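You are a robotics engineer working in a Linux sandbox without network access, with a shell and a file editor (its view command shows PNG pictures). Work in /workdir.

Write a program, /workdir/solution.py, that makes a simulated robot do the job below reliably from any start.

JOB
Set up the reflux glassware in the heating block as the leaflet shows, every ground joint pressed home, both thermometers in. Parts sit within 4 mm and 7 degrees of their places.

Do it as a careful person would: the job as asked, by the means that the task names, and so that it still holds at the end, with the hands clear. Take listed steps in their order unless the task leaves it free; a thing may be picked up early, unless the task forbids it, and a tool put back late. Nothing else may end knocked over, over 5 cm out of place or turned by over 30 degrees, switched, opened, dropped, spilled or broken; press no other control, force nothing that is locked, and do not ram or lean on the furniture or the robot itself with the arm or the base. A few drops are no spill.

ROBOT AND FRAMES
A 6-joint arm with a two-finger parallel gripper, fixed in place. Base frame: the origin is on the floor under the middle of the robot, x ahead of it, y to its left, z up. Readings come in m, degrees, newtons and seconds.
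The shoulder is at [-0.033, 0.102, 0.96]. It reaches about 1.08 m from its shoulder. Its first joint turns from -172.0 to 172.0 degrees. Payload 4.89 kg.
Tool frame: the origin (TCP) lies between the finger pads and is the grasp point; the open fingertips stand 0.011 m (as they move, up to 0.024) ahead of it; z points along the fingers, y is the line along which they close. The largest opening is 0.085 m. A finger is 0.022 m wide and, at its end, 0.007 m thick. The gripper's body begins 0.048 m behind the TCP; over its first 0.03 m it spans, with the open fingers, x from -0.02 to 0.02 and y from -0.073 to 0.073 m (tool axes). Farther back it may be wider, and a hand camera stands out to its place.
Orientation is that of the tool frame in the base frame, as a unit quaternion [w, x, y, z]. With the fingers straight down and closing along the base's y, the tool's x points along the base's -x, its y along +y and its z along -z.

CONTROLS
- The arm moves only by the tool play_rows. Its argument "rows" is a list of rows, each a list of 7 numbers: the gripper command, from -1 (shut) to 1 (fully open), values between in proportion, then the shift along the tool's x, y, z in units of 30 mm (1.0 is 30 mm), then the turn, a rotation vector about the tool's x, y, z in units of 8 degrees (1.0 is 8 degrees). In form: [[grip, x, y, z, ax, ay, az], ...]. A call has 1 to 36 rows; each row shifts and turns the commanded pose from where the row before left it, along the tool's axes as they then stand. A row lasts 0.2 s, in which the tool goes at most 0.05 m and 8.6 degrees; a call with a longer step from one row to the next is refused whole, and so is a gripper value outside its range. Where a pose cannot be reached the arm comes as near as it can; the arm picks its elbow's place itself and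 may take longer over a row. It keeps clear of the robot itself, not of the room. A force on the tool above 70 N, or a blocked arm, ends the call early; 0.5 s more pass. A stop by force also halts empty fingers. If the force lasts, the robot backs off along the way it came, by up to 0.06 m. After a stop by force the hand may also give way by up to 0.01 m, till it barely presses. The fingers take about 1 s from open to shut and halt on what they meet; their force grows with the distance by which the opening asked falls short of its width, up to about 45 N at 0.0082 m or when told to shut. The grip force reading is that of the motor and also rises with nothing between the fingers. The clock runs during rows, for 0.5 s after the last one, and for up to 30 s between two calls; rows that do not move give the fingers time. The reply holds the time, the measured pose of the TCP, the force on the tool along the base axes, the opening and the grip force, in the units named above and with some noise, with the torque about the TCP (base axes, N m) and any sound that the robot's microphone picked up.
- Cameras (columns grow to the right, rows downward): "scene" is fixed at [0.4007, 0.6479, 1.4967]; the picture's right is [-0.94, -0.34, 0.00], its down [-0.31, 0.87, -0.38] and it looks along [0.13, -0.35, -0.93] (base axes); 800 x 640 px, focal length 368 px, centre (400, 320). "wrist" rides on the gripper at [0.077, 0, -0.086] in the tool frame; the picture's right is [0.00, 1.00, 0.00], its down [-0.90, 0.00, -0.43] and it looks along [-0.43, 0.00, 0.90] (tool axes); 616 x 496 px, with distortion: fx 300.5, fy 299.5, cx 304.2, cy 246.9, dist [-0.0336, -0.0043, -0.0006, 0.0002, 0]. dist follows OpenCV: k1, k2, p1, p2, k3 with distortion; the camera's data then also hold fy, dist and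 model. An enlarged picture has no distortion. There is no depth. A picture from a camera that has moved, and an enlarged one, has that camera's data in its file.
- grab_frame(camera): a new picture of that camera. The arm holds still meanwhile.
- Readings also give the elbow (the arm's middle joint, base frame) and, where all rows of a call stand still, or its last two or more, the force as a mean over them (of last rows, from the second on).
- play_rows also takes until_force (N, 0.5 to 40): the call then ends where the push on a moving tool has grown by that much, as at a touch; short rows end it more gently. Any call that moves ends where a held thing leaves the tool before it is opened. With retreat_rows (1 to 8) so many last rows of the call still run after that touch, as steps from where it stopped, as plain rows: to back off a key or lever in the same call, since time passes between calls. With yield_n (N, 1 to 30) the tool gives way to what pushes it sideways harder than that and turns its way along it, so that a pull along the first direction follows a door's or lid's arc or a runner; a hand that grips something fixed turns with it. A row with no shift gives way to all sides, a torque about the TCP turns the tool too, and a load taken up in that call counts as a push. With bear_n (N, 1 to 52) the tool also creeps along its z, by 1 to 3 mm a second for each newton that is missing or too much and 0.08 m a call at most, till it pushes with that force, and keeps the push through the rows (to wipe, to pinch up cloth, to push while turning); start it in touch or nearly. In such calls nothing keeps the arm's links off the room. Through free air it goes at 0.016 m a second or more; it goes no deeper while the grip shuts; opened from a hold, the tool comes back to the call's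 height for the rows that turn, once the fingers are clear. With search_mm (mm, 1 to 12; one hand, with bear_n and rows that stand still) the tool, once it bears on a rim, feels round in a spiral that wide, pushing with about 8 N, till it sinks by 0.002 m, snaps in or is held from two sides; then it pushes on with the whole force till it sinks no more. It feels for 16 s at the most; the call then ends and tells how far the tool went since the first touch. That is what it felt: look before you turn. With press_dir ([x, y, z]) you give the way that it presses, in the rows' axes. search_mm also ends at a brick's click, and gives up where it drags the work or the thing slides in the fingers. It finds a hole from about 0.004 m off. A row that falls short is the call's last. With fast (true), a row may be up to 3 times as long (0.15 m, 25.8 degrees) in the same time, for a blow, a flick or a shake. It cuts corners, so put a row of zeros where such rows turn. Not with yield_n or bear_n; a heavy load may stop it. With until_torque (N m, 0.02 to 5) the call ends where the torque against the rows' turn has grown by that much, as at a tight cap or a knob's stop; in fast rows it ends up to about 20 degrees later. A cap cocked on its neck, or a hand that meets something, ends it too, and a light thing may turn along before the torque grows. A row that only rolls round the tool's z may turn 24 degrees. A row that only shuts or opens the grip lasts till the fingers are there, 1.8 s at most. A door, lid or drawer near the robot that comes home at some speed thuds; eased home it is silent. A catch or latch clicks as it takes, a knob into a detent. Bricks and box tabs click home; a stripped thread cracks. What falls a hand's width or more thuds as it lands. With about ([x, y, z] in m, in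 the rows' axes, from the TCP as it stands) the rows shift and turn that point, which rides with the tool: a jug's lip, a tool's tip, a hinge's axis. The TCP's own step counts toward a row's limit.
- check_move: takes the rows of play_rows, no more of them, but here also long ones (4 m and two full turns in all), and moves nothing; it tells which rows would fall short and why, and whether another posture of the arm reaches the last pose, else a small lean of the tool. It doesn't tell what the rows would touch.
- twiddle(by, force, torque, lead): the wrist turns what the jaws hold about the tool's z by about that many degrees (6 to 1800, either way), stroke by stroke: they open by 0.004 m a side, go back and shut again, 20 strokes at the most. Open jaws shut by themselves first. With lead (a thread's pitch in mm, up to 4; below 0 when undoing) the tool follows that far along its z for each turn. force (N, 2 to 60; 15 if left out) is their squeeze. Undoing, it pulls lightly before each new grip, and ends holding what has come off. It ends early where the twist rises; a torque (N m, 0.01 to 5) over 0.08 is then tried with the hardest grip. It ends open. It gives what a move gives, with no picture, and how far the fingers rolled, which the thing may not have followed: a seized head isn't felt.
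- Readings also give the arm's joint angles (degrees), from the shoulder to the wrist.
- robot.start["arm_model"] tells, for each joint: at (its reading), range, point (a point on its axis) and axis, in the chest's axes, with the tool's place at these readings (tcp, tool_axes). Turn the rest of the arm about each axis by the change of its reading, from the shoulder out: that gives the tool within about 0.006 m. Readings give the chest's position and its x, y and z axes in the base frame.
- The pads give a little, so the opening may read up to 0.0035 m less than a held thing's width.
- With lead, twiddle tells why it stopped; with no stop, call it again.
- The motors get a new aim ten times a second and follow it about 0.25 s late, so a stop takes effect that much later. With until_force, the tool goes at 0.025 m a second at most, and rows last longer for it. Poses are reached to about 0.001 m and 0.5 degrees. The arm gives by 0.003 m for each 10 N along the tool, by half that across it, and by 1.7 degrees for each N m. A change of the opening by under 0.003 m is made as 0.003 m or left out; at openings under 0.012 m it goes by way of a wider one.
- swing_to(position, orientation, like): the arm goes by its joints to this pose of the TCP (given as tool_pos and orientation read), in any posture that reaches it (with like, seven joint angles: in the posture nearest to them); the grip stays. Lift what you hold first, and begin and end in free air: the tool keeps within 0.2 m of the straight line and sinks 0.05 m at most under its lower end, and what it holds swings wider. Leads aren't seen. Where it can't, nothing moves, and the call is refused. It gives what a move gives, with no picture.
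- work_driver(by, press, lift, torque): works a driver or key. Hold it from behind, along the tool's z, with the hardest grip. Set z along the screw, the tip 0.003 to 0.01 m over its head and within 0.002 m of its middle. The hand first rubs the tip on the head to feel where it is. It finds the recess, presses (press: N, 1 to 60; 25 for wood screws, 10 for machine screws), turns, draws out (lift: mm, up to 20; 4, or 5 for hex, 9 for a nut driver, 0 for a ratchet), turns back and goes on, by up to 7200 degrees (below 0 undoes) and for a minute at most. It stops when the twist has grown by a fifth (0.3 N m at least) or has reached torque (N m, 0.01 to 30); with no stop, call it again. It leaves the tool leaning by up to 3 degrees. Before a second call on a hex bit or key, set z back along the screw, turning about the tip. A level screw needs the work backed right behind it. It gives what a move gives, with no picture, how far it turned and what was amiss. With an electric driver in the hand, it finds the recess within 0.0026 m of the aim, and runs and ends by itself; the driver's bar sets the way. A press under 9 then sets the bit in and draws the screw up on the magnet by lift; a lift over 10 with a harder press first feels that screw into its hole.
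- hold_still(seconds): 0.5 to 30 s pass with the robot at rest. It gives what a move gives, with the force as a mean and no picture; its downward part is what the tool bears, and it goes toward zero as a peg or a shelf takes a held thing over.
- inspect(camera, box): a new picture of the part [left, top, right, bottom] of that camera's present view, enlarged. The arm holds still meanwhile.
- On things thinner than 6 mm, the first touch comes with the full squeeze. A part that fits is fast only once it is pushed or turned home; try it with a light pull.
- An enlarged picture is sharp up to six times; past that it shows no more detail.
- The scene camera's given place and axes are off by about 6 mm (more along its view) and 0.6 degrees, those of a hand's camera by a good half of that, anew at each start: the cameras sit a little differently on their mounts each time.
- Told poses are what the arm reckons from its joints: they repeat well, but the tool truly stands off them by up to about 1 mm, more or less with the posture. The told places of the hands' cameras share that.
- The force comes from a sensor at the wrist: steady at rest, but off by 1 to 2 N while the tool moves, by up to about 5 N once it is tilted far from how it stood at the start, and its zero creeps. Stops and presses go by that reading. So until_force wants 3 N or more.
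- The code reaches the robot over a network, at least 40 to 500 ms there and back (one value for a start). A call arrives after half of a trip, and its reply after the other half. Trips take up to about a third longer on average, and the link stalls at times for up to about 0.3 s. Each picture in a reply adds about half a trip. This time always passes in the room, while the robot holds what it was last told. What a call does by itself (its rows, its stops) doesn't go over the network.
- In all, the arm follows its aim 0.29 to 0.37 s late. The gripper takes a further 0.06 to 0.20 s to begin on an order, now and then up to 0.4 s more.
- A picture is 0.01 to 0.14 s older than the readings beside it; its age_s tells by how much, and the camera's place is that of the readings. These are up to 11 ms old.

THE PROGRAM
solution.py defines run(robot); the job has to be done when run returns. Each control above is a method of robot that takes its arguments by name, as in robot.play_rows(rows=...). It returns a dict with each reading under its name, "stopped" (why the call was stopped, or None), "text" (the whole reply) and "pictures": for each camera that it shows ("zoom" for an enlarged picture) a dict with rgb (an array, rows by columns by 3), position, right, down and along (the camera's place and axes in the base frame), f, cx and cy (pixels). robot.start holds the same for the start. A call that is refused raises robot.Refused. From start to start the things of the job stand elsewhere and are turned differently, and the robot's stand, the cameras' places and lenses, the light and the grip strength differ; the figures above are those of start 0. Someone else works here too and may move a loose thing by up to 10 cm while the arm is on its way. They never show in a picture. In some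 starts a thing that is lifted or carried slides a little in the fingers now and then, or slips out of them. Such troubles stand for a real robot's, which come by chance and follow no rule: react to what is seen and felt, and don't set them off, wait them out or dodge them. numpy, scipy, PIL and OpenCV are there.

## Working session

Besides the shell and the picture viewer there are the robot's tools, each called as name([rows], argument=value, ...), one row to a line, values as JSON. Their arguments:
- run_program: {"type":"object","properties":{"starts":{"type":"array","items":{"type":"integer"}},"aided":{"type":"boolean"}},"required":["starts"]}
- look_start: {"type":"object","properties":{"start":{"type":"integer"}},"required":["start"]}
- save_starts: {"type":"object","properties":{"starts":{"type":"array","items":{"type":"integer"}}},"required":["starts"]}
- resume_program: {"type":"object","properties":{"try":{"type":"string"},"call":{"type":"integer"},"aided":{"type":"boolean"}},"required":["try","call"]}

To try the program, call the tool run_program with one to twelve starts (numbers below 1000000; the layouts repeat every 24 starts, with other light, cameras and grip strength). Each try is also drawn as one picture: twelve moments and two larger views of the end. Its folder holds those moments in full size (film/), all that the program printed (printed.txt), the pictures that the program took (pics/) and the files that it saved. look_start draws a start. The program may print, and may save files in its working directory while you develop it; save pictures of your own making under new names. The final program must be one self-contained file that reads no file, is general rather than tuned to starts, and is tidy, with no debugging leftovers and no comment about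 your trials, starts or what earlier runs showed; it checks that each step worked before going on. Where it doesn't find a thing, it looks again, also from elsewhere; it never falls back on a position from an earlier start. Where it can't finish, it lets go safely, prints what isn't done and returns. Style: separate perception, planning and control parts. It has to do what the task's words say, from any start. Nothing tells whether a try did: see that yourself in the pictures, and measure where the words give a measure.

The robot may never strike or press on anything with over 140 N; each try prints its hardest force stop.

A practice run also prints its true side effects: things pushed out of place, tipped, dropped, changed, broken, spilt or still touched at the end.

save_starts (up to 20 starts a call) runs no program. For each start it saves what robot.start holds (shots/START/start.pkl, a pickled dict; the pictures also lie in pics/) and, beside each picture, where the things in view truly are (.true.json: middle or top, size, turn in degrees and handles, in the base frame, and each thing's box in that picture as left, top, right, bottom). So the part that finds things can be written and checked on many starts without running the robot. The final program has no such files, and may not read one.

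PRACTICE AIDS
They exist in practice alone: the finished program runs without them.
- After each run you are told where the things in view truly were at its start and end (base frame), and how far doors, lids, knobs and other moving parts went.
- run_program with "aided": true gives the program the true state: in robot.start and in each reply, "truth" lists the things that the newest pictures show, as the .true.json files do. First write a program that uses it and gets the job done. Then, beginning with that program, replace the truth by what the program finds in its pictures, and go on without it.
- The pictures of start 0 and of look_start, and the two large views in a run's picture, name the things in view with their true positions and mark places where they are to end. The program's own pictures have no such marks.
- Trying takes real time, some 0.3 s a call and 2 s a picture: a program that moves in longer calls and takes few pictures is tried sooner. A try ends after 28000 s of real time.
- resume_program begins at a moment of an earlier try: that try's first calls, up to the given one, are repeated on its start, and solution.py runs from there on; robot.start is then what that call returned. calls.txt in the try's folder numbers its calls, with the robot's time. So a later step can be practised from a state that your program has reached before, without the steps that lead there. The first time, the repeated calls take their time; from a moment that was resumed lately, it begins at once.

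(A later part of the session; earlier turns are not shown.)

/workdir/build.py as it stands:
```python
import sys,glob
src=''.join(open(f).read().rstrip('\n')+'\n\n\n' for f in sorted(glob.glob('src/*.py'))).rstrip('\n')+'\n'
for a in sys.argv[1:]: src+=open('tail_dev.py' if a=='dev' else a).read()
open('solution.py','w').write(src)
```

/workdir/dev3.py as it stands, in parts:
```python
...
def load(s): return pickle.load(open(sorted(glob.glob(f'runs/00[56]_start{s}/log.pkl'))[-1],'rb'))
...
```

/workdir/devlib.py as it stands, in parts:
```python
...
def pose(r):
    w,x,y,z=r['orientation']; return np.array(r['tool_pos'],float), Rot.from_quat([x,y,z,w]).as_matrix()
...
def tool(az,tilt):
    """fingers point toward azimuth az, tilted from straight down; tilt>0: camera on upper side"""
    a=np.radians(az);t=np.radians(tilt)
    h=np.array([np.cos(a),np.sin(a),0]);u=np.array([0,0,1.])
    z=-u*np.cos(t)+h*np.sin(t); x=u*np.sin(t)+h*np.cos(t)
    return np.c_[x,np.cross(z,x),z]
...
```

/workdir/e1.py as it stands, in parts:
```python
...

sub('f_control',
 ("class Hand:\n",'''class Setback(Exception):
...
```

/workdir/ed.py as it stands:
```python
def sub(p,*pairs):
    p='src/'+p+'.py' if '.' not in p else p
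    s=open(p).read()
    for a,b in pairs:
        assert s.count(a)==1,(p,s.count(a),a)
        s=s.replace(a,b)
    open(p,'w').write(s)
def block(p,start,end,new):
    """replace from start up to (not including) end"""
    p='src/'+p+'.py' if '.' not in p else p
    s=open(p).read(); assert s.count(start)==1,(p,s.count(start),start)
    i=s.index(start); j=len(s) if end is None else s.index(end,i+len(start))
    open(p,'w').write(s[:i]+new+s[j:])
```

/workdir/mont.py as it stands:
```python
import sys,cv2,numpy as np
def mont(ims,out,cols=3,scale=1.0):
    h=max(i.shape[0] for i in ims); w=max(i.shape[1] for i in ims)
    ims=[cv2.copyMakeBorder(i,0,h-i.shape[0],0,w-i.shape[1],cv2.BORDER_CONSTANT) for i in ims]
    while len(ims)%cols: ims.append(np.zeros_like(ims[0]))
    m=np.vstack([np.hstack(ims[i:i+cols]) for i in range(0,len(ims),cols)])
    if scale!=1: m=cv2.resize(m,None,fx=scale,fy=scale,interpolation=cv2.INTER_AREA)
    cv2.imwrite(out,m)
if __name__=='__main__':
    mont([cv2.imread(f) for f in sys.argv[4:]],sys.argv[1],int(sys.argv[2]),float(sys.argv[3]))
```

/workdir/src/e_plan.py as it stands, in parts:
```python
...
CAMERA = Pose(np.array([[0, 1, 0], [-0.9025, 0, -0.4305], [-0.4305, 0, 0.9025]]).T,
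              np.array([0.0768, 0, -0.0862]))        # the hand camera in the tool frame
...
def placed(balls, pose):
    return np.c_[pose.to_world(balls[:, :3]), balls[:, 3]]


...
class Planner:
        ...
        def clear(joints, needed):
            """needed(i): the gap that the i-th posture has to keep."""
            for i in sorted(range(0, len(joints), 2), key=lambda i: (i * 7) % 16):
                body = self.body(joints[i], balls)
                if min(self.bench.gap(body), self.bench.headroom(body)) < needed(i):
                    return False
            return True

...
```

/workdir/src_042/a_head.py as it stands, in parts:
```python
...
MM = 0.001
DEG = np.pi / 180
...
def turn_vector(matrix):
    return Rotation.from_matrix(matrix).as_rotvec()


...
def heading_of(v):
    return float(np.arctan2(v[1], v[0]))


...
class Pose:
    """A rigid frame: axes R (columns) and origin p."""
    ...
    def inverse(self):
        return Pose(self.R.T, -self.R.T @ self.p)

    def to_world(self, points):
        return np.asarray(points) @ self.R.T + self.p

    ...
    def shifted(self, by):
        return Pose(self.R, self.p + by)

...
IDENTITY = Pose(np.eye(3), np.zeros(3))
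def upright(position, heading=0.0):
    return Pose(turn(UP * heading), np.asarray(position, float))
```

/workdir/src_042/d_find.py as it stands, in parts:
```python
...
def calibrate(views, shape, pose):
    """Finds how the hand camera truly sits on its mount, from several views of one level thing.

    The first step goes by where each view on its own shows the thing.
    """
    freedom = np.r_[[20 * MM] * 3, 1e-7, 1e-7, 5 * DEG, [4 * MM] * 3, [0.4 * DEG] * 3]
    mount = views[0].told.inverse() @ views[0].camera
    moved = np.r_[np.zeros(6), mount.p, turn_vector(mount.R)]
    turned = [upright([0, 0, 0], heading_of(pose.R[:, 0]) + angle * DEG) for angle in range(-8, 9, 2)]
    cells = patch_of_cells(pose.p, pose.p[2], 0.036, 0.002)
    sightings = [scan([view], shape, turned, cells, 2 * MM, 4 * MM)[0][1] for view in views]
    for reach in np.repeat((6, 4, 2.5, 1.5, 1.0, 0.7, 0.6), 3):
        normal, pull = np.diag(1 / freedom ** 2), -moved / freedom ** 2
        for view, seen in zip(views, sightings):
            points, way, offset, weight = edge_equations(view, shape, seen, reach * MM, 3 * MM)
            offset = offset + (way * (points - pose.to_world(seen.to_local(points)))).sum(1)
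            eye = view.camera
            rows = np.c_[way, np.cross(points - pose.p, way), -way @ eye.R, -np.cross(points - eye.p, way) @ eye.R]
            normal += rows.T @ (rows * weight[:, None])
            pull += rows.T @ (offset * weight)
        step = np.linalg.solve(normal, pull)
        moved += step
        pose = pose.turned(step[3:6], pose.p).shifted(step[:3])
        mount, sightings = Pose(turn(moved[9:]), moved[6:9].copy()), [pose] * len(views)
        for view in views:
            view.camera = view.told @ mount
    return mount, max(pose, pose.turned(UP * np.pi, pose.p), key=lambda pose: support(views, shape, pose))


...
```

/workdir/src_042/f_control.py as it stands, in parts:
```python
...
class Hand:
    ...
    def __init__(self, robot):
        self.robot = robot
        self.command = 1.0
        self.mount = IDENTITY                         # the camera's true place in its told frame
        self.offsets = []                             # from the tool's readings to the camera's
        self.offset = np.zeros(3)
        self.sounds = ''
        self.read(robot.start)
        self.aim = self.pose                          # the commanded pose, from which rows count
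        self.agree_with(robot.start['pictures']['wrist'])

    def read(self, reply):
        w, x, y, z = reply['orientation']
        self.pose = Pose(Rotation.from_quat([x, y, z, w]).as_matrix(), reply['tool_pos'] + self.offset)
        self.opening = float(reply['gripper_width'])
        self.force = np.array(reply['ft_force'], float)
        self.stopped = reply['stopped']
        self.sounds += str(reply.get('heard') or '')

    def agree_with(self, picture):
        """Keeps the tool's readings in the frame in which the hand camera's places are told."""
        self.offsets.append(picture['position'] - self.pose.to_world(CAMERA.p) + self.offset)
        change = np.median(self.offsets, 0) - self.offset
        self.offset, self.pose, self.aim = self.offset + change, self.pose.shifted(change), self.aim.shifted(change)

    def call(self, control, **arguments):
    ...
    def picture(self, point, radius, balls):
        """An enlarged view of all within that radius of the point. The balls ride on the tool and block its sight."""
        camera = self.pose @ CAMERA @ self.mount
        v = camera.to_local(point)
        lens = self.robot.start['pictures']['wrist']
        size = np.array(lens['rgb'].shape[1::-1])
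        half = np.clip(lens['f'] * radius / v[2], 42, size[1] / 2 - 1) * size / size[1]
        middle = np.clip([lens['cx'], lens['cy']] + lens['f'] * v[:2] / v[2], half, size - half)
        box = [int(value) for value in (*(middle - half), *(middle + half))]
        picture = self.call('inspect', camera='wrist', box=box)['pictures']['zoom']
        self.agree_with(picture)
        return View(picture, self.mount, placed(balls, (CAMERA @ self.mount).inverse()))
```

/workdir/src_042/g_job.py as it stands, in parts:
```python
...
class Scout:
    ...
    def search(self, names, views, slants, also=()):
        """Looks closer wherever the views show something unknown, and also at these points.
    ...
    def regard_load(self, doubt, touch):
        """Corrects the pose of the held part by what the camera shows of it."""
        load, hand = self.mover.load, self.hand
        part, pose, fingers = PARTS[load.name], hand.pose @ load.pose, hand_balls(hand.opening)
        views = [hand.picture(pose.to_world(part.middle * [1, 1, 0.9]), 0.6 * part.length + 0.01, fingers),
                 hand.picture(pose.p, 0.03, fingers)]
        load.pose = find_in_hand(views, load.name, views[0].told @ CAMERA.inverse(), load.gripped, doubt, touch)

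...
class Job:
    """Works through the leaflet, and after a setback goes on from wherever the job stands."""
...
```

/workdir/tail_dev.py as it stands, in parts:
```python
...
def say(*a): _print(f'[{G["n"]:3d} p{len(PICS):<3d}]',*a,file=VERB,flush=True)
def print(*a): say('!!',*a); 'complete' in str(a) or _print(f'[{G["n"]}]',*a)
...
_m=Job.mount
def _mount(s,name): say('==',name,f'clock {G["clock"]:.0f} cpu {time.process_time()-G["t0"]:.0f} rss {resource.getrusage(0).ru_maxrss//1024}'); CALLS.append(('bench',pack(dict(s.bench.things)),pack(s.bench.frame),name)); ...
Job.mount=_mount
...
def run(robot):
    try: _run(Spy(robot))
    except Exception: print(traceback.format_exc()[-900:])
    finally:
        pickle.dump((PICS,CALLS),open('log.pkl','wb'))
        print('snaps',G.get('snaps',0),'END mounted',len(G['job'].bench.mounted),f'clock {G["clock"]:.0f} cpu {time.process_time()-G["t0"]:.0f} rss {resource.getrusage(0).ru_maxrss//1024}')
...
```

View /workdir/o.png

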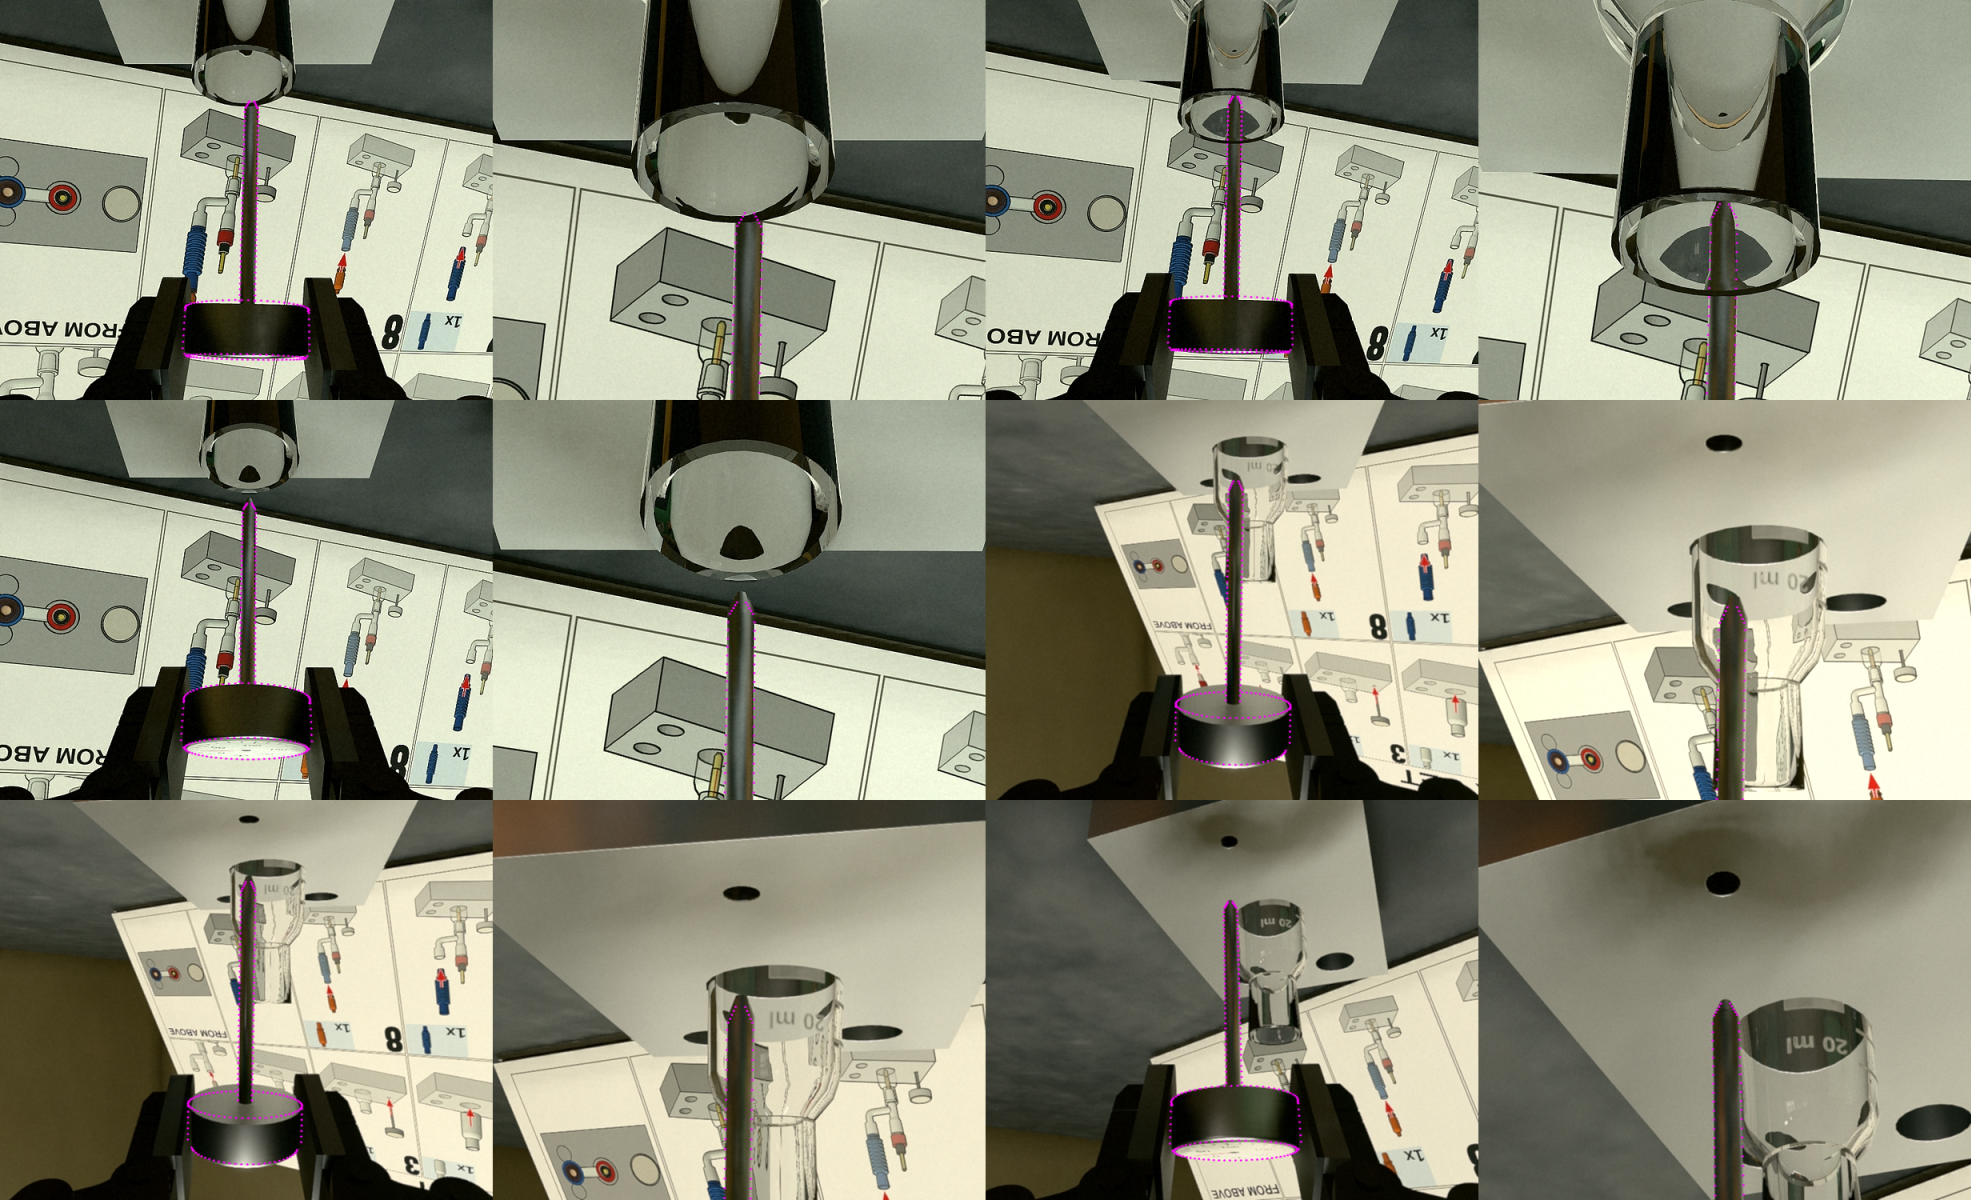

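save_starts(starts=[1000,1001,1002,1003,1004,1005,1006,1007,1008,1009,1010,1011,1012,1013,1014,1015,1016,1017,1018,1019])

```text
shots/1000: start.pkl, pics/000_scene.true.json, pics/000_wrist.true.json
shots/1001: start.pkl, pics/000_scene.true.json, pics/000_wrist.true.json
shots/1002: start.pkl, pics/000_scene.true.json, pics/000_wrist.true.json
shots/1003: start.pkl, pics/000_scene.true.json, pics/000_wrist.true.json
shots/1004: start.pkl, pics/000_scene.true.json, pics/000_wrist.true.json
shots/1005: start.pkl, pics/000_scene.true.json, pics/000_wrist.true.json
shots/1006: start.pkl, pics/000_scene.true.json, pics/000_wrist.true.json
shots/1007: start.pkl, pics/000_scene.true.json, pics/000_wrist.true.json
shots/1008: start.pkl, pics/000_scene.true.json, pics/000_wrist.true.json
shots/1009: start.pkl, pics/000_scene.true.json, pics/000_wrist.true.json
shots/1010: start.pkl, pics/000_scene.true.json, pics/000_wrist.true.json
shots/1011: start.pkl, pics/000_scene.true.json, pics/000_wrist.true.json
shots/1012: start.pkl, pics/000_scene.true.json, pics/000_wrist.true.json
shots/1013: start.pkl, pics/000_scene.true.json, pics/000_wrist.true.json
shots/1014: start.pkl, pics/000_scene.true.json, pics/000_wrist.true.json
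shots/1015: start.pkl, pics/000_scene.true.json, pics/000_wrist.true.json
shots/1016: start.pkl, pics/000_scene.true.json, pics/000_wrist.true.json
shots/1017: start.pkl, pics/000_scene.true.json, pics/000_wrist.true.json
shots/1018: start.pkl, pics/000_scene.true.json, pics/000_wrist.true.json
shots/1019: start.pkl, pics/000_scene.true.json, pics/000_wrist.true.json
```

save_starts(starts=[1020,1021,1022,1023,1024,1025,1026,1027,1028,1029,1030,1031,1032,1033,1034,1035,1036,1037,1038,1039])

```text
shots/1020: start.pkl, pics/000_scene.true.json, pics/000_wrist.true.json
shots/1021: start.pkl, pics/000_scene.true.json, pics/000_wrist.true.json
shots/1022: start.pkl, pics/000_scene.true.json, pics/000_wrist.true.json
shots/1023: start.pkl, pics/000_scene.true.json, pics/000_wrist.true.json
shots/1024: start.pkl, pics/000_scene.true.json, pics/000_wrist.true.json
shots/1025: start.pkl, pics/000_scene.true.json, pics/000_wrist.true.json
shots/1026: start.pkl, pics/000_scene.true.json, pics/000_wrist.true.json
shots/1027: start.pkl, pics/000_scene.true.json, pics/000_wrist.true.json
shots/1028: start.pkl, pics/000_scene.true.json, pics/000_wrist.true.json
shots/1029: start.pkl, pics/000_scene.true.json, pics/000_wrist.true.json
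shots/1030: start.pkl, pics/000_scene.true.json, pics/000_wrist.true.json
shots/1031: start.pkl, pics/000_scene.true.json, pics/000_wrist.true.json
shots/1032: start.pkl, pics/000_scene.true.json, pics/000_wrist.true.json
shots/1033: start.pkl, pics/000_scene.true.json, pics/000_wrist.true.json
shots/1034: start.pkl, pics/000_scene.true.json, pics/000_wrist.true.json
shots/1035: start.pkl, pics/000_scene.true.json, pics/000_wrist.true.json
shots/1036: start.pkl, pics/000_scene.true.json, pics/000_wrist.true.json
shots/1037: start.pkl, pics/000_scene.true.json, pics/000_wrist.true.json
shots/1038: start.pkl, pics/000_scene.true.json, pics/000_wrist.true.json
shots/1039: start.pkl, pics/000_scene.true.json, pics/000_wrist.true.json
```

save_starts(starts=[1040,1041,1042,1043,1044,1045,1046,1047,1048,1049,1050,1051,1052,1053,1054,1055,1056,1057,1058,1059])

```text
shots/1040: start.pkl, pics/000_scene.true.json, pics/000_wrist.true.json
shots/1041: start.pkl, pics/000_scene.true.json, pics/000_wrist.true.json
shots/1042: start.pkl, pics/000_scene.true.json, pics/000_wrist.true.json
shots/1043: start.pkl, pics/000_scene.true.json, pics/000_wrist.true.json
shots/1044: start.pkl, pics/000_scene.true.json, pics/000_wrist.true.json
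shots/1045: start.pkl, pics/000_scene.true.json, pics/000_wrist.true.json
shots/1046: start.pkl, pics/000_scene.true.json, pics/000_wrist.true.json
shots/1047: start.pkl, pics/000_scene.true.json, pics/000_wrist.true.json
shots/1048: start.pkl, pics/000_scene.true.json, pics/000_wrist.true.json
shots/1049: start.pkl, pics/000_scene.true.json, pics/000_wrist.true.json
shots/1050: start.pkl, pics/000_scene.true.json, pics/000_wrist.true.json
shots/1051: start.pkl, pics/000_scene.true.json, pics/000_wrist.true.json
shots/1052: start.pkl, pics/000_scene.true.json, pics/000_wrist.true.json
shots/1053: start.pkl, pics/000_scene.true.json, pics/000_wrist.true.json
shots/1054: start.pkl, pics/000_scene.true.json, pics/000_wrist.true.json
shots/1055: start.pkl, pics/000_scene.true.json, pics/000_wrist.true.json
shots/1056: start.pkl, pics/000_scene.true.json, pics/000_wrist.true.json
shots/1057: start.pkl, pics/000_scene.true.json, pics/000_wrist.true.json
shots/1058: start.pkl, pics/000_scene.true.json, pics/000_wrist.true.json
shots/1059: start.pkl, pics/000_scene.true.json, pics/000_wrist.true.json
```

```bash
cd /workdir && cat > e31.py <<'EOF'
exec(open('rp.py').read())
import os
rows=[]
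for s in sorted(int(x) for x in os.listdir('shots') if x.isdigit()):
    st=pickle.load(open(f'shots/{s}/start.pkl','rb'))
    w,x,y,z=st['orientation']; T=Pose(Rotation.from_quat([x,y,z,w]).as_matrix(),np.array(st['tool_pos']))
    p=st['pictures']['wrist']; R=np.c_[p['right'],p['down'],p['along']]
    C=T.inverse()@Pose(R,np.array(p['position']))
    d=(C.p-CAMERA.p)/MM; a=turn_vector(CAMERA.R.T@C.R)/DEG
    rows.append(np.r_[d,a,p['f'],p['cx'],p['cy'],*p['rgb'].shape[:2],p['rgb'].mean(),np.array(st['chest position']),st['tool_pos'],T.R[:,2],heading_of(T.R[:,0])/DEG])
    if np.abs(d).max()>1.6 or np.abs(a).max()>0.25: print(s,d,a)
rows=np.array(rows); print(len(rows)); print(rows.min(0)); print(rows.max(0)); print(np.median(rows,0)); print(rows.std(0))
EOF
python e31.py
for d in runs/0[34]*; do python - "$d" <<'EOF'
import sys,re,os
f=sys.argv[1]+'/verbose.txt'
if os.path.exists(f):
    m=[l for l in open(f) if 'calibrate' in l]
    if len(m)>1: print(sys.argv[1][9:],re.findall(r'\[[^\]]*\]',m[1])[1].replace('  ',' '),end='; ')
EOF
done
```

```text
217 [-4.22  0.6   6.91] [0.09 0.   0.05]
80
[  -4.22   -1.37   -0.3    -0.09   -0.12   -0.16  300.5   304.2   246.9   496.    616.     69.85   -0.     -0.      0.96    0.     -0.08    1.01   -0.     -0.     -1.   -180.  ]
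[  1.4    1.3    6.91   0.14   0.15   0.15 300.5  304.2  246.9  496.   616.   119.72   0.     0.     0.96   0.64   0.58   1.11   0.01   0.    -1.   180.  ]
[ -0.4    0.2    0.1    0.01   0.     0.01 300.5  304.2  246.9  496.   616.    87.52   0.     0.     0.96   0.4    0.37   1.06   0.     0.    -1.   180.  ]
[  0.88   0.79   0.79   0.05   0.06   0.06   0.     0.     0.     0.     0.    10.9    0.     0.     0.     0.16   0.18   0.03   0.     0.     0.   153.14]
start101 [ 6.9 1.7 -6.4]; start101 [-1.7 -0.5 2.8]; start104 [-2.6 -0.3 3. ]; start105 [-2.6 -3.1 0.7]; start106 [ 2.8 0.2 -3.2]; start101 [ 7.6 2. -6.1]; start107 [-0.4 2.7 -5.1]; start110 [ 2.  0.7 -9.2]; start111 [ 4.2 -2.6 -2.4]; start22 [ 0.3 2.2 -2.8]; start44 [-0. -1.1 0.8]; start44 [-0.3 -0.3 1.2]; start46 [ 0. -4.6 5.4]; start44 [-0.1 -1.1 1.1]; start46 [2.9 0.4 3.8]; start217 [ -1.7  0.5 -15.4]; start220 [-3.7 -1. -6.1]; start236 [ 1.5 4.2 -3.2]; start238 [ 1.1 1. -2.5]; 
```

```bash
cd /workdir && cat > ch8.py <<'EOF'
from ed import *
sub('f_control',
("""        self.mount = IDENTITY                         # the camera's true place in its told frame
        self.offsets = []                             # from the tool's readings to the camera's
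        self.offset = np.zeros(3)
""","""        self.lens = CAMERA                            # the camera's told place in the tool frame
        self.mount = IDENTITY                         # the camera's true place in its told frame
        self.offset = np.zeros(3)                     # from the tool's readings to the camera's
        self.equations = np.c_[np.diag([0.1, 0.1, 0.5, 1, 1, 0.01]), np.zeros(6)]
"""),
('''        """Keeps the tool's readings in the frame in which the hand camera's places are told."""
        self.offsets.append(picture['position'] - self.pose.to_world(CAMERA.p) + self.offset)
        change = np.median(self.offsets, 0) - self.offset
        self.offset, self.pose, self.aim = self.offset + change, self.pose.shifted(change), self.aim.shifted(change)
''','''        """Fits the camera's told places by an offset of the tool's readings and a shift of the camera on the tool."""
        usual = self.pose.shifted(-self.offset) @ CAMERA
        self.equations = np.r_[self.equations, np.c_[np.eye(3), usual.R, picture['position'] - usual.p]]
        offset, shift = np.linalg.lstsq(self.equations[:, :6], self.equations[:, 6], rcond=None)[0].reshape(2, 3)
        self.pose, self.aim = self.pose.shifted(offset - self.offset), self.aim.shifted(offset - self.offset)
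        self.offset, self.lens = offset, CAMERA @ upright(shift)
'''),
("camera = self.pose @ CAMERA @ self.mount","camera = self.pose @ self.lens @ self.mount"),
("placed(balls, (CAMERA @ self.mount).inverse())","placed(balls, (self.lens @ self.mount).inverse())"))
sub('g_job',("views[0].told @ CAMERA.inverse()","views[0].told @ hand.lens.inverse()"))
sub('d_find',("[4 * MM] * 3, [0.4 * DEG] * 3]","4 * MM, 4 * MM, 8 * MM, [0.4 * DEG] * 3]"))
sub('tail_dev.py',("""def _mount(s,name): say('==',name,""","""def _mount(s,name): say('==',name,f'offset {np.round(s.hand.offset/MM,2).tolist()} lens {np.round((CAMERA.inverse()@s.hand.lens).p/MM,2).tolist()}',"""),
("    except Exception: print(traceback","    except StopIteration: pass\n    except Exception: print(traceback"))
EOF
python ch8.py; grep -n "CAMERA" src/*.py | cut -c1-160
cat > two.py <<'EOF'

Job.SETBACKS = 1
_m2=Job.mount
def _mount2(s,name):
    if name=='head': raise StopIteration
    return _m2(s,name)
Job.mount=_mount2
EOF
python build.py dev two.py
```

```text
src/e_plan.py:5:CAMERA = Pose(np.array([[0, 1, 0], [-0.9025, 0, -0.4305], [-0.4305, 0, 0.9025]]).T,
src/e_plan.py:180:    points, _ = SHAPES['dial'].contour(held.to_local(CAMERA.p), 2 * MM)
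src/e_plan.py:289:                sight = axes @ turn([0, 10 * DEG, 0]) @ CAMERA.axis
src/e_plan.py:291:                    pose = Pose(axes, point - far * sight - axes @ CAMERA.p)
src/e_plan.py:308:            eye = pose.to_world(CAMERA.p)
src/f_control.py:19:        self.lens = CAMERA                            # the camera's told place in the tool frame
src/f_control.py:38:        usual = self.pose.shifted(-self.offset) @ CAMERA
src/f_control.py:42:        self.offset, self.lens = offset, CAMERA @ upright(shift)
```

run_program(starts=[217,238,220], aided=true)

```text
start 217: the program ran to its end; ended at 331 s after 129 calls; force stops 0; side effects: none; picture: runs/048_start217/film.png
truly, at the start (base frame, m): heating block middle [0.606, 0.464, 0.759], turned -136.0 degrees; reaction vial middle [0.317, 0.798, 0.78], turned -55.0 degrees; stem thermometer middle [0.851, 0.407, 0.831], turned -47.0 degrees; dial thermometer middle [0.782, 0.254, 0.75], turned -91.0 degrees; two-necked head middle [0.726, 0.488, 0.749], turned 149.0 degrees; thermometer adapter middle [0.483, 0.628, 0.751], turned -163.0 degrees; air condenser middle [0.453, 0.795, 0.811], turned -38.0 degrees; drying tube middle [0.504, 0.493, 0.75], turned 25.0 degrees
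truly, at the end (base frame, m): heating block middle [0.606, 0.464, 0.759], turned -136.0 degrees; reaction vial middle [0.606, 0.464, 0.788], turned 6.0 degrees; stem thermometer middle [0.851, 0.407, 0.831], turned -47.0 degrees; dial thermometer middle [0.642, 0.497, 0.785], turned 125.0 degrees; two-necked head middle [0.726, 0.488, 0.749], turned 149.0 degrees; thermometer adapter middle [0.483, 0.628, 0.751], turned -163.0 degrees; air condenser middle [0.453, 0.795, 0.811], turned -38.0 degrees; drying tube middle [0.504, 0.493, 0.75], turned 25.0 degrees; glassware stand middle [0.497, 0.761, 0.757], turned -38.0 degrees; glassware stand middle [0.837, 0.424, 0.765], turned -47.0 degrees; leaflet middle [0.811, 0.801, 0.873], turned -33.0 degrees
[129] snaps 0 END mounted 2 clock 331 cpu 111 rss 394

start 238: the program ran to its end; ended at 293 s after 115 calls; force stops 0; side effects: none; picture: runs/048_start238/film.png
truly, at the start (base frame, m): heating block middle [0.734, 0.435, 0.759], turned -126.0 degrees; reaction vial middle [0.617, 0.354, 0.78], turned -61.0 degrees; stem thermometer middle [0.873, 0.213, 0.831], turned -46.0 degrees; dial thermometer middle [0.649, 0.264, 0.757], turned 95.0 degrees; two-necked head middle [0.802, 0.166, 0.749], turned 46.0 degrees; thermometer adapter middle [0.51, 0.55, 0.751], turned 110.0 degrees; air condenser middle [0.554, 0.582, 0.811], turned -24.0 degrees; drying tube middle [0.583, 0.518, 0.75], turned -38.0 degrees; glassware stand middle [0.604, 0.559, 0.757], turned -24.0 degrees
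truly, at the end (base frame, m): heating block middle [0.734, 0.435, 0.759], turned -126.0 degrees; reaction vial middle [0.734, 0.435, 0.788], turned -12.0 degrees; stem thermometer middle [0.873, 0.213, 0.831], turned -46.0 degrees; dial thermometer middle [0.76, 0.474, 0.785], turned 140.0 degrees; two-necked head middle [0.802, 0.166, 0.749], turned 46.0 degrees; drying tube middle [0.583, 0.518, 0.75], turned -38.0 degrees; glassware stand middle [0.604, 0.559, 0.757], turned -24.0 degrees; leaflet middle [0.84, 0.662, 0.873], turned -54.0 degrees; glassware stand middle [0.859, 0.23, 0.765], turned -46.0 degrees
[115] snaps 0 END mounted 2 clock 292 cpu 78 rss 397

start 220: the program ran to its end; ended at 313 s after 131 calls; force stops 0; side effects: none; picture: runs/048_start220/film.png
truly, at the start (base frame, m): heating block middle [0.62, 0.619, 0.759], turned 15.0 degrees; reaction vial middle [0.412, 0.667, 0.78], turned 71.0 degrees; stem thermometer middle [0.661, 0.299, 0.831], turned -75.0 degrees; dial thermometer middle [0.716, 0.573, 0.75], turned 63.0 degrees; two-necked head middle [0.498, 0.404, 0.749], turned 55.0 degrees; thermometer adapter middle [0.368, 0.862, 0.751], turned -31.0 degrees; air condenser middle [0.456, 0.824, 0.811], turned -53.0 degrees; drying tube middle [0.512, 0.535, 0.75], turned -128.0 degrees; glassware stand middle [0.657, 0.32, 0.765], turned -75.0 degrees
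truly, at the end (base frame, m): heating block middle [0.62, 0.619, 0.759], turned 15.0 degrees; reaction vial middle [0.62, 0.619, 0.788], turned -97.0 degrees; dial thermometer middle [0.574, 0.608, 0.785], turned 104.0 degrees; two-necked head middle [0.498, 0.404, 0.749], turned 55.0 degrees; thermometer adapter middle [0.368, 0.862, 0.751], turned -31.0 degrees; air condenser middle [0.456, 0.824, 0.811], turned -53.0 degrees; drying tube middle [0.512, 0.535, 0.75], turned -128.0 degrees; glassware stand middle [0.657, 0.32, 0.765], turned -75.0 degrees; leaflet middle [0.819, 0.735, 0.873], turned -50.0 degrees; glassware stand middle [0.489, 0.78, 0.757], turned -53.0 degrees
[131] snaps 0 END mounted 2 clock 313 cpu 112 rss 406
```

```bash
cd /workdir && for s in 217 238 220; do echo == $s; grep -E "calibrate|== |find_in_hand|touch|Setback|grasp_to_mount dial|close_on|refine dial|find_in_seat" runs/048_start$s/verbose.txt | cut -c1-220; done
```

```text
== 217
[ 29 p14 ]    calibrate [ -3.2   1.2 -15.1] [ 0.   0.5 -0. ] z 0.7409 err [0.2 0.1 0.9] tilt 0.0/0 yaw -135.9/-136.0 0.92 0.90 0.96 0.8s
[ 46 p22 ]    calibrate [ -1.7   0.7 -15.5] [-0.   0.2  0.4] z 0.7410 err [0.6 0.2 1. ] tilt 0.0/0 yaw -136.4/-136.0 0.95 0.96 0.96 0.96 0.98 0.97 1.4s
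[ 70 p34 ] == vial offset [0.78, 0.9, -0.01] lens [0.01, -0.04, 7.55] clock 166 cpu 92 rss 394
[ 79 p37 ]    close_on [0. 0. 0.] w 27.6 F [ 0.6 -0.1  0.6] 0.0s
[ 85 p40 ]    find_in_hand vial d [ 0.3 -0.1  0.3] [ 0.  -0.2 -0. ] prior err [0.4 0.3 0.8] tilt 0.3/0 post err [0.3 0.1 1.1] tilt 0.3/0 0.7s
[ 92 p40 ]    move touch(4) to seat [0.3 0.4 0.6] F [0.  0.2 0.7] w 27.6 0.0s
[101 p44 ]    find_in_seat vial 0.93 proud -0.1 err [ 0.5 -0.9  0.9] tilt 0.3/0 0.1s
[101 p44 ] == dial offset [0.79, 0.9, -0.1] lens [-0.04, -0.04, 7.46] clock 266 cpu 102 rss 394
[105 p46 ]    refine dial 1.06 err [0.2 0.2 1.1] tilt 77.0/77 0.2s
[105 p46 ]    grasp_to_mount dial cost 2.0 lean 47 open 14 1.2s
[110 p47 ]    close_on [ 0.1 -0.4 -0. ] w 31.5 F [-0.2  0.8  0.6] 0.0s
[115 p50 ]    find_in_hand dial d [ 0.4 -0.  -0.5] [-0.3  0.1  0.3] prior err [0.5 0.1 1.8] tilt 0.3/0 post err [0.5 0.2 1.3] tilt 0.5/0 1.2s
[120 p50 ]    move touch(4) to seat [ 0.4 -0.3  0.3] F [-0.6  0.3 -0.1] w 31.5 0.0s
[129 p54 ]    find_in_seat dial 1.04 proud 0.1 err [-0.8  0.3  1. ] tilt 0.0/1 0.1s
== 238
[ 28 p14 ]    calibrate [-0.5 -0.4 -2.9] [-0.2  0.5 -0.5] z 0.7403 err [0.2 0.1 0.2] tilt 0.0/0 yaw -125.3/-126.0 0.93 0.89 0.93 0.8s
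[ 45 p22 ]    calibrate [ 1.   0.9 -2.4] [ 0.   0.2 -0.3] z 0.7401 err [0.  0.1 0.3] tilt 0.0/0 yaw -125.5/-126.0 0.95 0.95 0.96 0.95 0.96 0.96 1.4s
[ 57 p28 ] == vial offset [0.08, 0.87, -0.12] lens [-0.01, -0.01, -0.05] clock 140 cpu 57 rss 366
[ 67 p31 ]    close_on [-0.2  0.5 -0.2] w 27.6 F [0.3 0.  0.1] 0.0s
[ 72 p34 ]    find_in_hand vial d [0.4 0.4 0. ] [ 0.1 -0.3 -0. ] prior err [-0.1  1.1  1.4] tilt 0.2/1 post err [0.  0.8 1.4] tilt 0.3/1 0.7s
[ 78 p34 ]    move touch(4) to seat [0.2 0.1 1.5] F [ 0.4 -0.2  0.1] w 27.6 0.0s
[ 87 p38 ]    find_in_seat vial 0.98 proud 0.1 err [0.1 0.  0.3] tilt 0.2/0 0.1s
[ 87 p38 ] == dial offset [0.08, 0.9, -0.1] lens [-0.01, -0.02, -0.01] clock 231 cpu 68 rss 369
[ 91 p40 ]    refine dial 1.06 err [0.6 0.6 0. ] tilt 91.6/92 0.2s
[ 91 p40 ]    grasp_to_mount dial cost 1.1 lean 47 open 14 1.4s
[ 96 p41 ]    close_on [-0.1  0.1  0. ] w 31.9 F [ 0.6  0.7 -0.9] 0.0s
[101 p44 ]    find_in_hand dial d [ 0.9  0.  -0.1] [-0.4  0.2  0.5] prior err [0.5 0.7 0.6] tilt 0.0/1 post err [0.2 1.1 0.5] tilt 0.6/1 1.1s
[106 p44 ]    move touch(4) to seat [ 0.7 -0.4  0.7] F [ 0.   0.1 -0.4] w 31.6 0.0s
[115 p48 ]    find_in_seat dial 1.00 proud 0.3 err [ 2.  -0.   0.1] tilt 0.0/4 0.1s
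== 220
[ 29 p14 ]    calibrate [-3.4 -1.  -5.5] [ 0.3  0.  -0. ] z 0.7394 err [-0.   0.2 -0.6] tilt 0.0/0 yaw 14.9/15.0 0.95 0.96 0.95 0.6s
[ 46 p22 ]    calibrate [-4.2 -0.9 -5.9] [0.3 0.2 0.1] z 0.7398 err [-0.   0.2 -0.4] tilt 0.0/0 yaw 14.8/15.0 0.97 0.96 0.95 0.94 0.96 0.96 1.5s
[ 72 p35 ] == vial offset [0.84, -0.4, 0.19] lens [0.03, -0.07, 0.31] clock 162 cpu 93 rss 406
[ 81 p38 ]    close_on [ 0.3 -0.7 -0.1] w 28.1 F [-0.4 -0.3  0.2] 0.0s
[ 86 p41 ]    find_in_hand vial d [ 0.5 -0.1  0.3] [ 0.  -0.1 -0. ] prior err [0.1 0.2 0.1] tilt 0.1/0 post err [0.5 0.1 0.3] tilt 0.2/0 0.8s
[ 94 p41 ]    move touch(4) to seat [-0.1  0.1  0.2] F [-0.1 -0.3  0.3] w 28.1 0.0s
[103 p45 ]    find_in_seat vial 0.96 proud -0.1 err [-0.1  0.3 -0.4] tilt 0.3/0 0.1s
[103 p45 ] == dial offset [0.86, -0.39, 0.01] lens [0.02, -0.06, 0.14] clock 254 cpu 104 rss 406
[107 p47 ]    refine dial 1.10 err [ 0.3  0.6 -0.2] tilt 77.0/77 0.2s
[107 p47 ]    grasp_to_mount dial cost 2.7 lean 67 open 14 1.2s
[112 p48 ]    close_on [-0.6  0.4 -0. ] w 31.1 F [ 0.2 -0.3  0.6] 0.0s
[117 p51 ]    find_in_hand dial d [ 0.4 -0.2  0.6] [-0.2 -0.1  0.5] prior err [-1.  -0.8  0. ] tilt 0.1/1 post err [-0.9 -0.7  0.6] tilt 0.5/1 1.1s
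[122 p51 ]    move touch(4) to seat [-0.4 -0.2  0.4] F [-1.8  2.9  0.4] w 31.1 0.0s
[131 p55 ]    find_in_seat dial 1.25 proud 0.1 err [-0.4 -1.4 -0.1] tilt 0.0/2 0.1s
```

```bash
cd /workdir && cat > e33.py <<'EOF'
import glob,re,collections
st=collections.defaultdict(list)
for f in sorted(glob.glob('runs/0[2-4]*/verbose.txt')):
    if int(f[5:8])<29 or f.startswith('runs/043_start217'): continue
    cur=None; lean=None; seq=[]
    def flush():
        if seq: st[cur].append((f[5:-12],lean,list(seq)))
        seq.clear()
    for l in open(f):
        m=re.search(r'== (\w+)',l)
        if m: flush(); cur=m[1]
        m=re.search(r'grasp_to_mount \w+ cost \S+ lean (\d+)',l)
        if m: lean=int(m[1])
        if 'find_in_hand' in l: seq.append(None)
        m=re.search(r'touch\(4\) to seat \[([^\]]*)\]',l)
        if m and seq and seq[-1] is None: seq[-1]=float(m[1].split()[2])
    flush()
for n,v in st.items():
    print(n,len(v),collections.Counter(len(s) for _,_,s in v))
    for r in v:
        if len(r[2])>1: print('    ',r)
import numpy as np
for n in('vial','dial'):
    z=np.array([s[-1] for _,_,s in st[n] if s[-1] is not None and abs(s[-1])<5]); print(n,z.mean(),z.std(),z.min(),z.max())
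print([ (l,s[0]) for _,l,s in st['dial'] if len(s)==1])
EOF
python e33.py; cat shots/217/pics/000_wrist.true.json | head -c 600
```

```text
vial 37 Counter({1: 37})
head 33 Counter({1: 33})
adapter 31 Counter({1: 31})
stem 31 Counter({1: 31})
condenser 32 Counter({1: 31, 2: 1})
     ('029_start51', 0, [25.8, None])
tube 30 Counter({1: 30})
dial 38 Counter({1: 33, 5: 3, 3: 2})
     ('030_start33', 57, [31.1, 30.7, 0.7])
     ('042_start44', 21, [32.5, 29.9, 29.6, 29.8, 29.9])
     ('042_start46', 47, [31.9, 31.3, 0.8])
     ('043_start220', 67, [29.7, 29.6, 30.2, 29.5, 34.0])
     ('043_start238', 47, [31.6, 31.3, 31.0, 31.1, 31.0])
vial 0.3611111111111111 0.3924833880262237 -0.2 1.6
dial 0.28 0.3701737043991259 -0.5 1.3
[(67, -0.4), (32, 0.5), (32, -0.0), (47, 0.2), (40, 0.2), (72, -0.1), (72, 0.2), (32, 0.3), (57, 0.8), (47, -0.5), (47, 0.5), (32, 0.3), (32, 0.4), (67, -0.0), (32, 0.6), (32, 0.0), (32, -0.2), (32, 0.2), (32, 0.3), (40, 0.1), (32, 0.2), (40, 0.2), (40, 0.2), (32, 0.6), (55, 0.2), (40, 1.3), (40, -0.4), (40, 0.1), (32, 0.3), (40, 0.8), (47, 0.3), (67, 0.4), (47, 0.7)]
{"time_s": 0.0, "things": [{"name": "heating block", "centre": [0.606, 0.464, 0.759], "size": [0.13, 0.085, 0.038], "yaw": -136.0, "tilt": 0, "foot_top_z": [0.74, 0.778], "box": [416, 249, 512, 337]}, {"name": "reaction vial", "centre": [0.317, 0.798, 0.78], "size": [0.028, 0.028, 0.08], "yaw": -55.0, "tilt": 0, "foot_top_z": [0.74, 0.82]}, {"name": "stem thermometer", "centre": [0.851, 0.407, 0.831], "size": [0.014, 0.014, 0.175], "yaw": -47.0, "tilt": 2, "foot_top_z": [0.744, 0.919], "box": [407, 403, 424, 447]}, {"name": "dial thermometer", "centre": [0.782, 0.254, 0.75], "size": [0.032, 0.
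```

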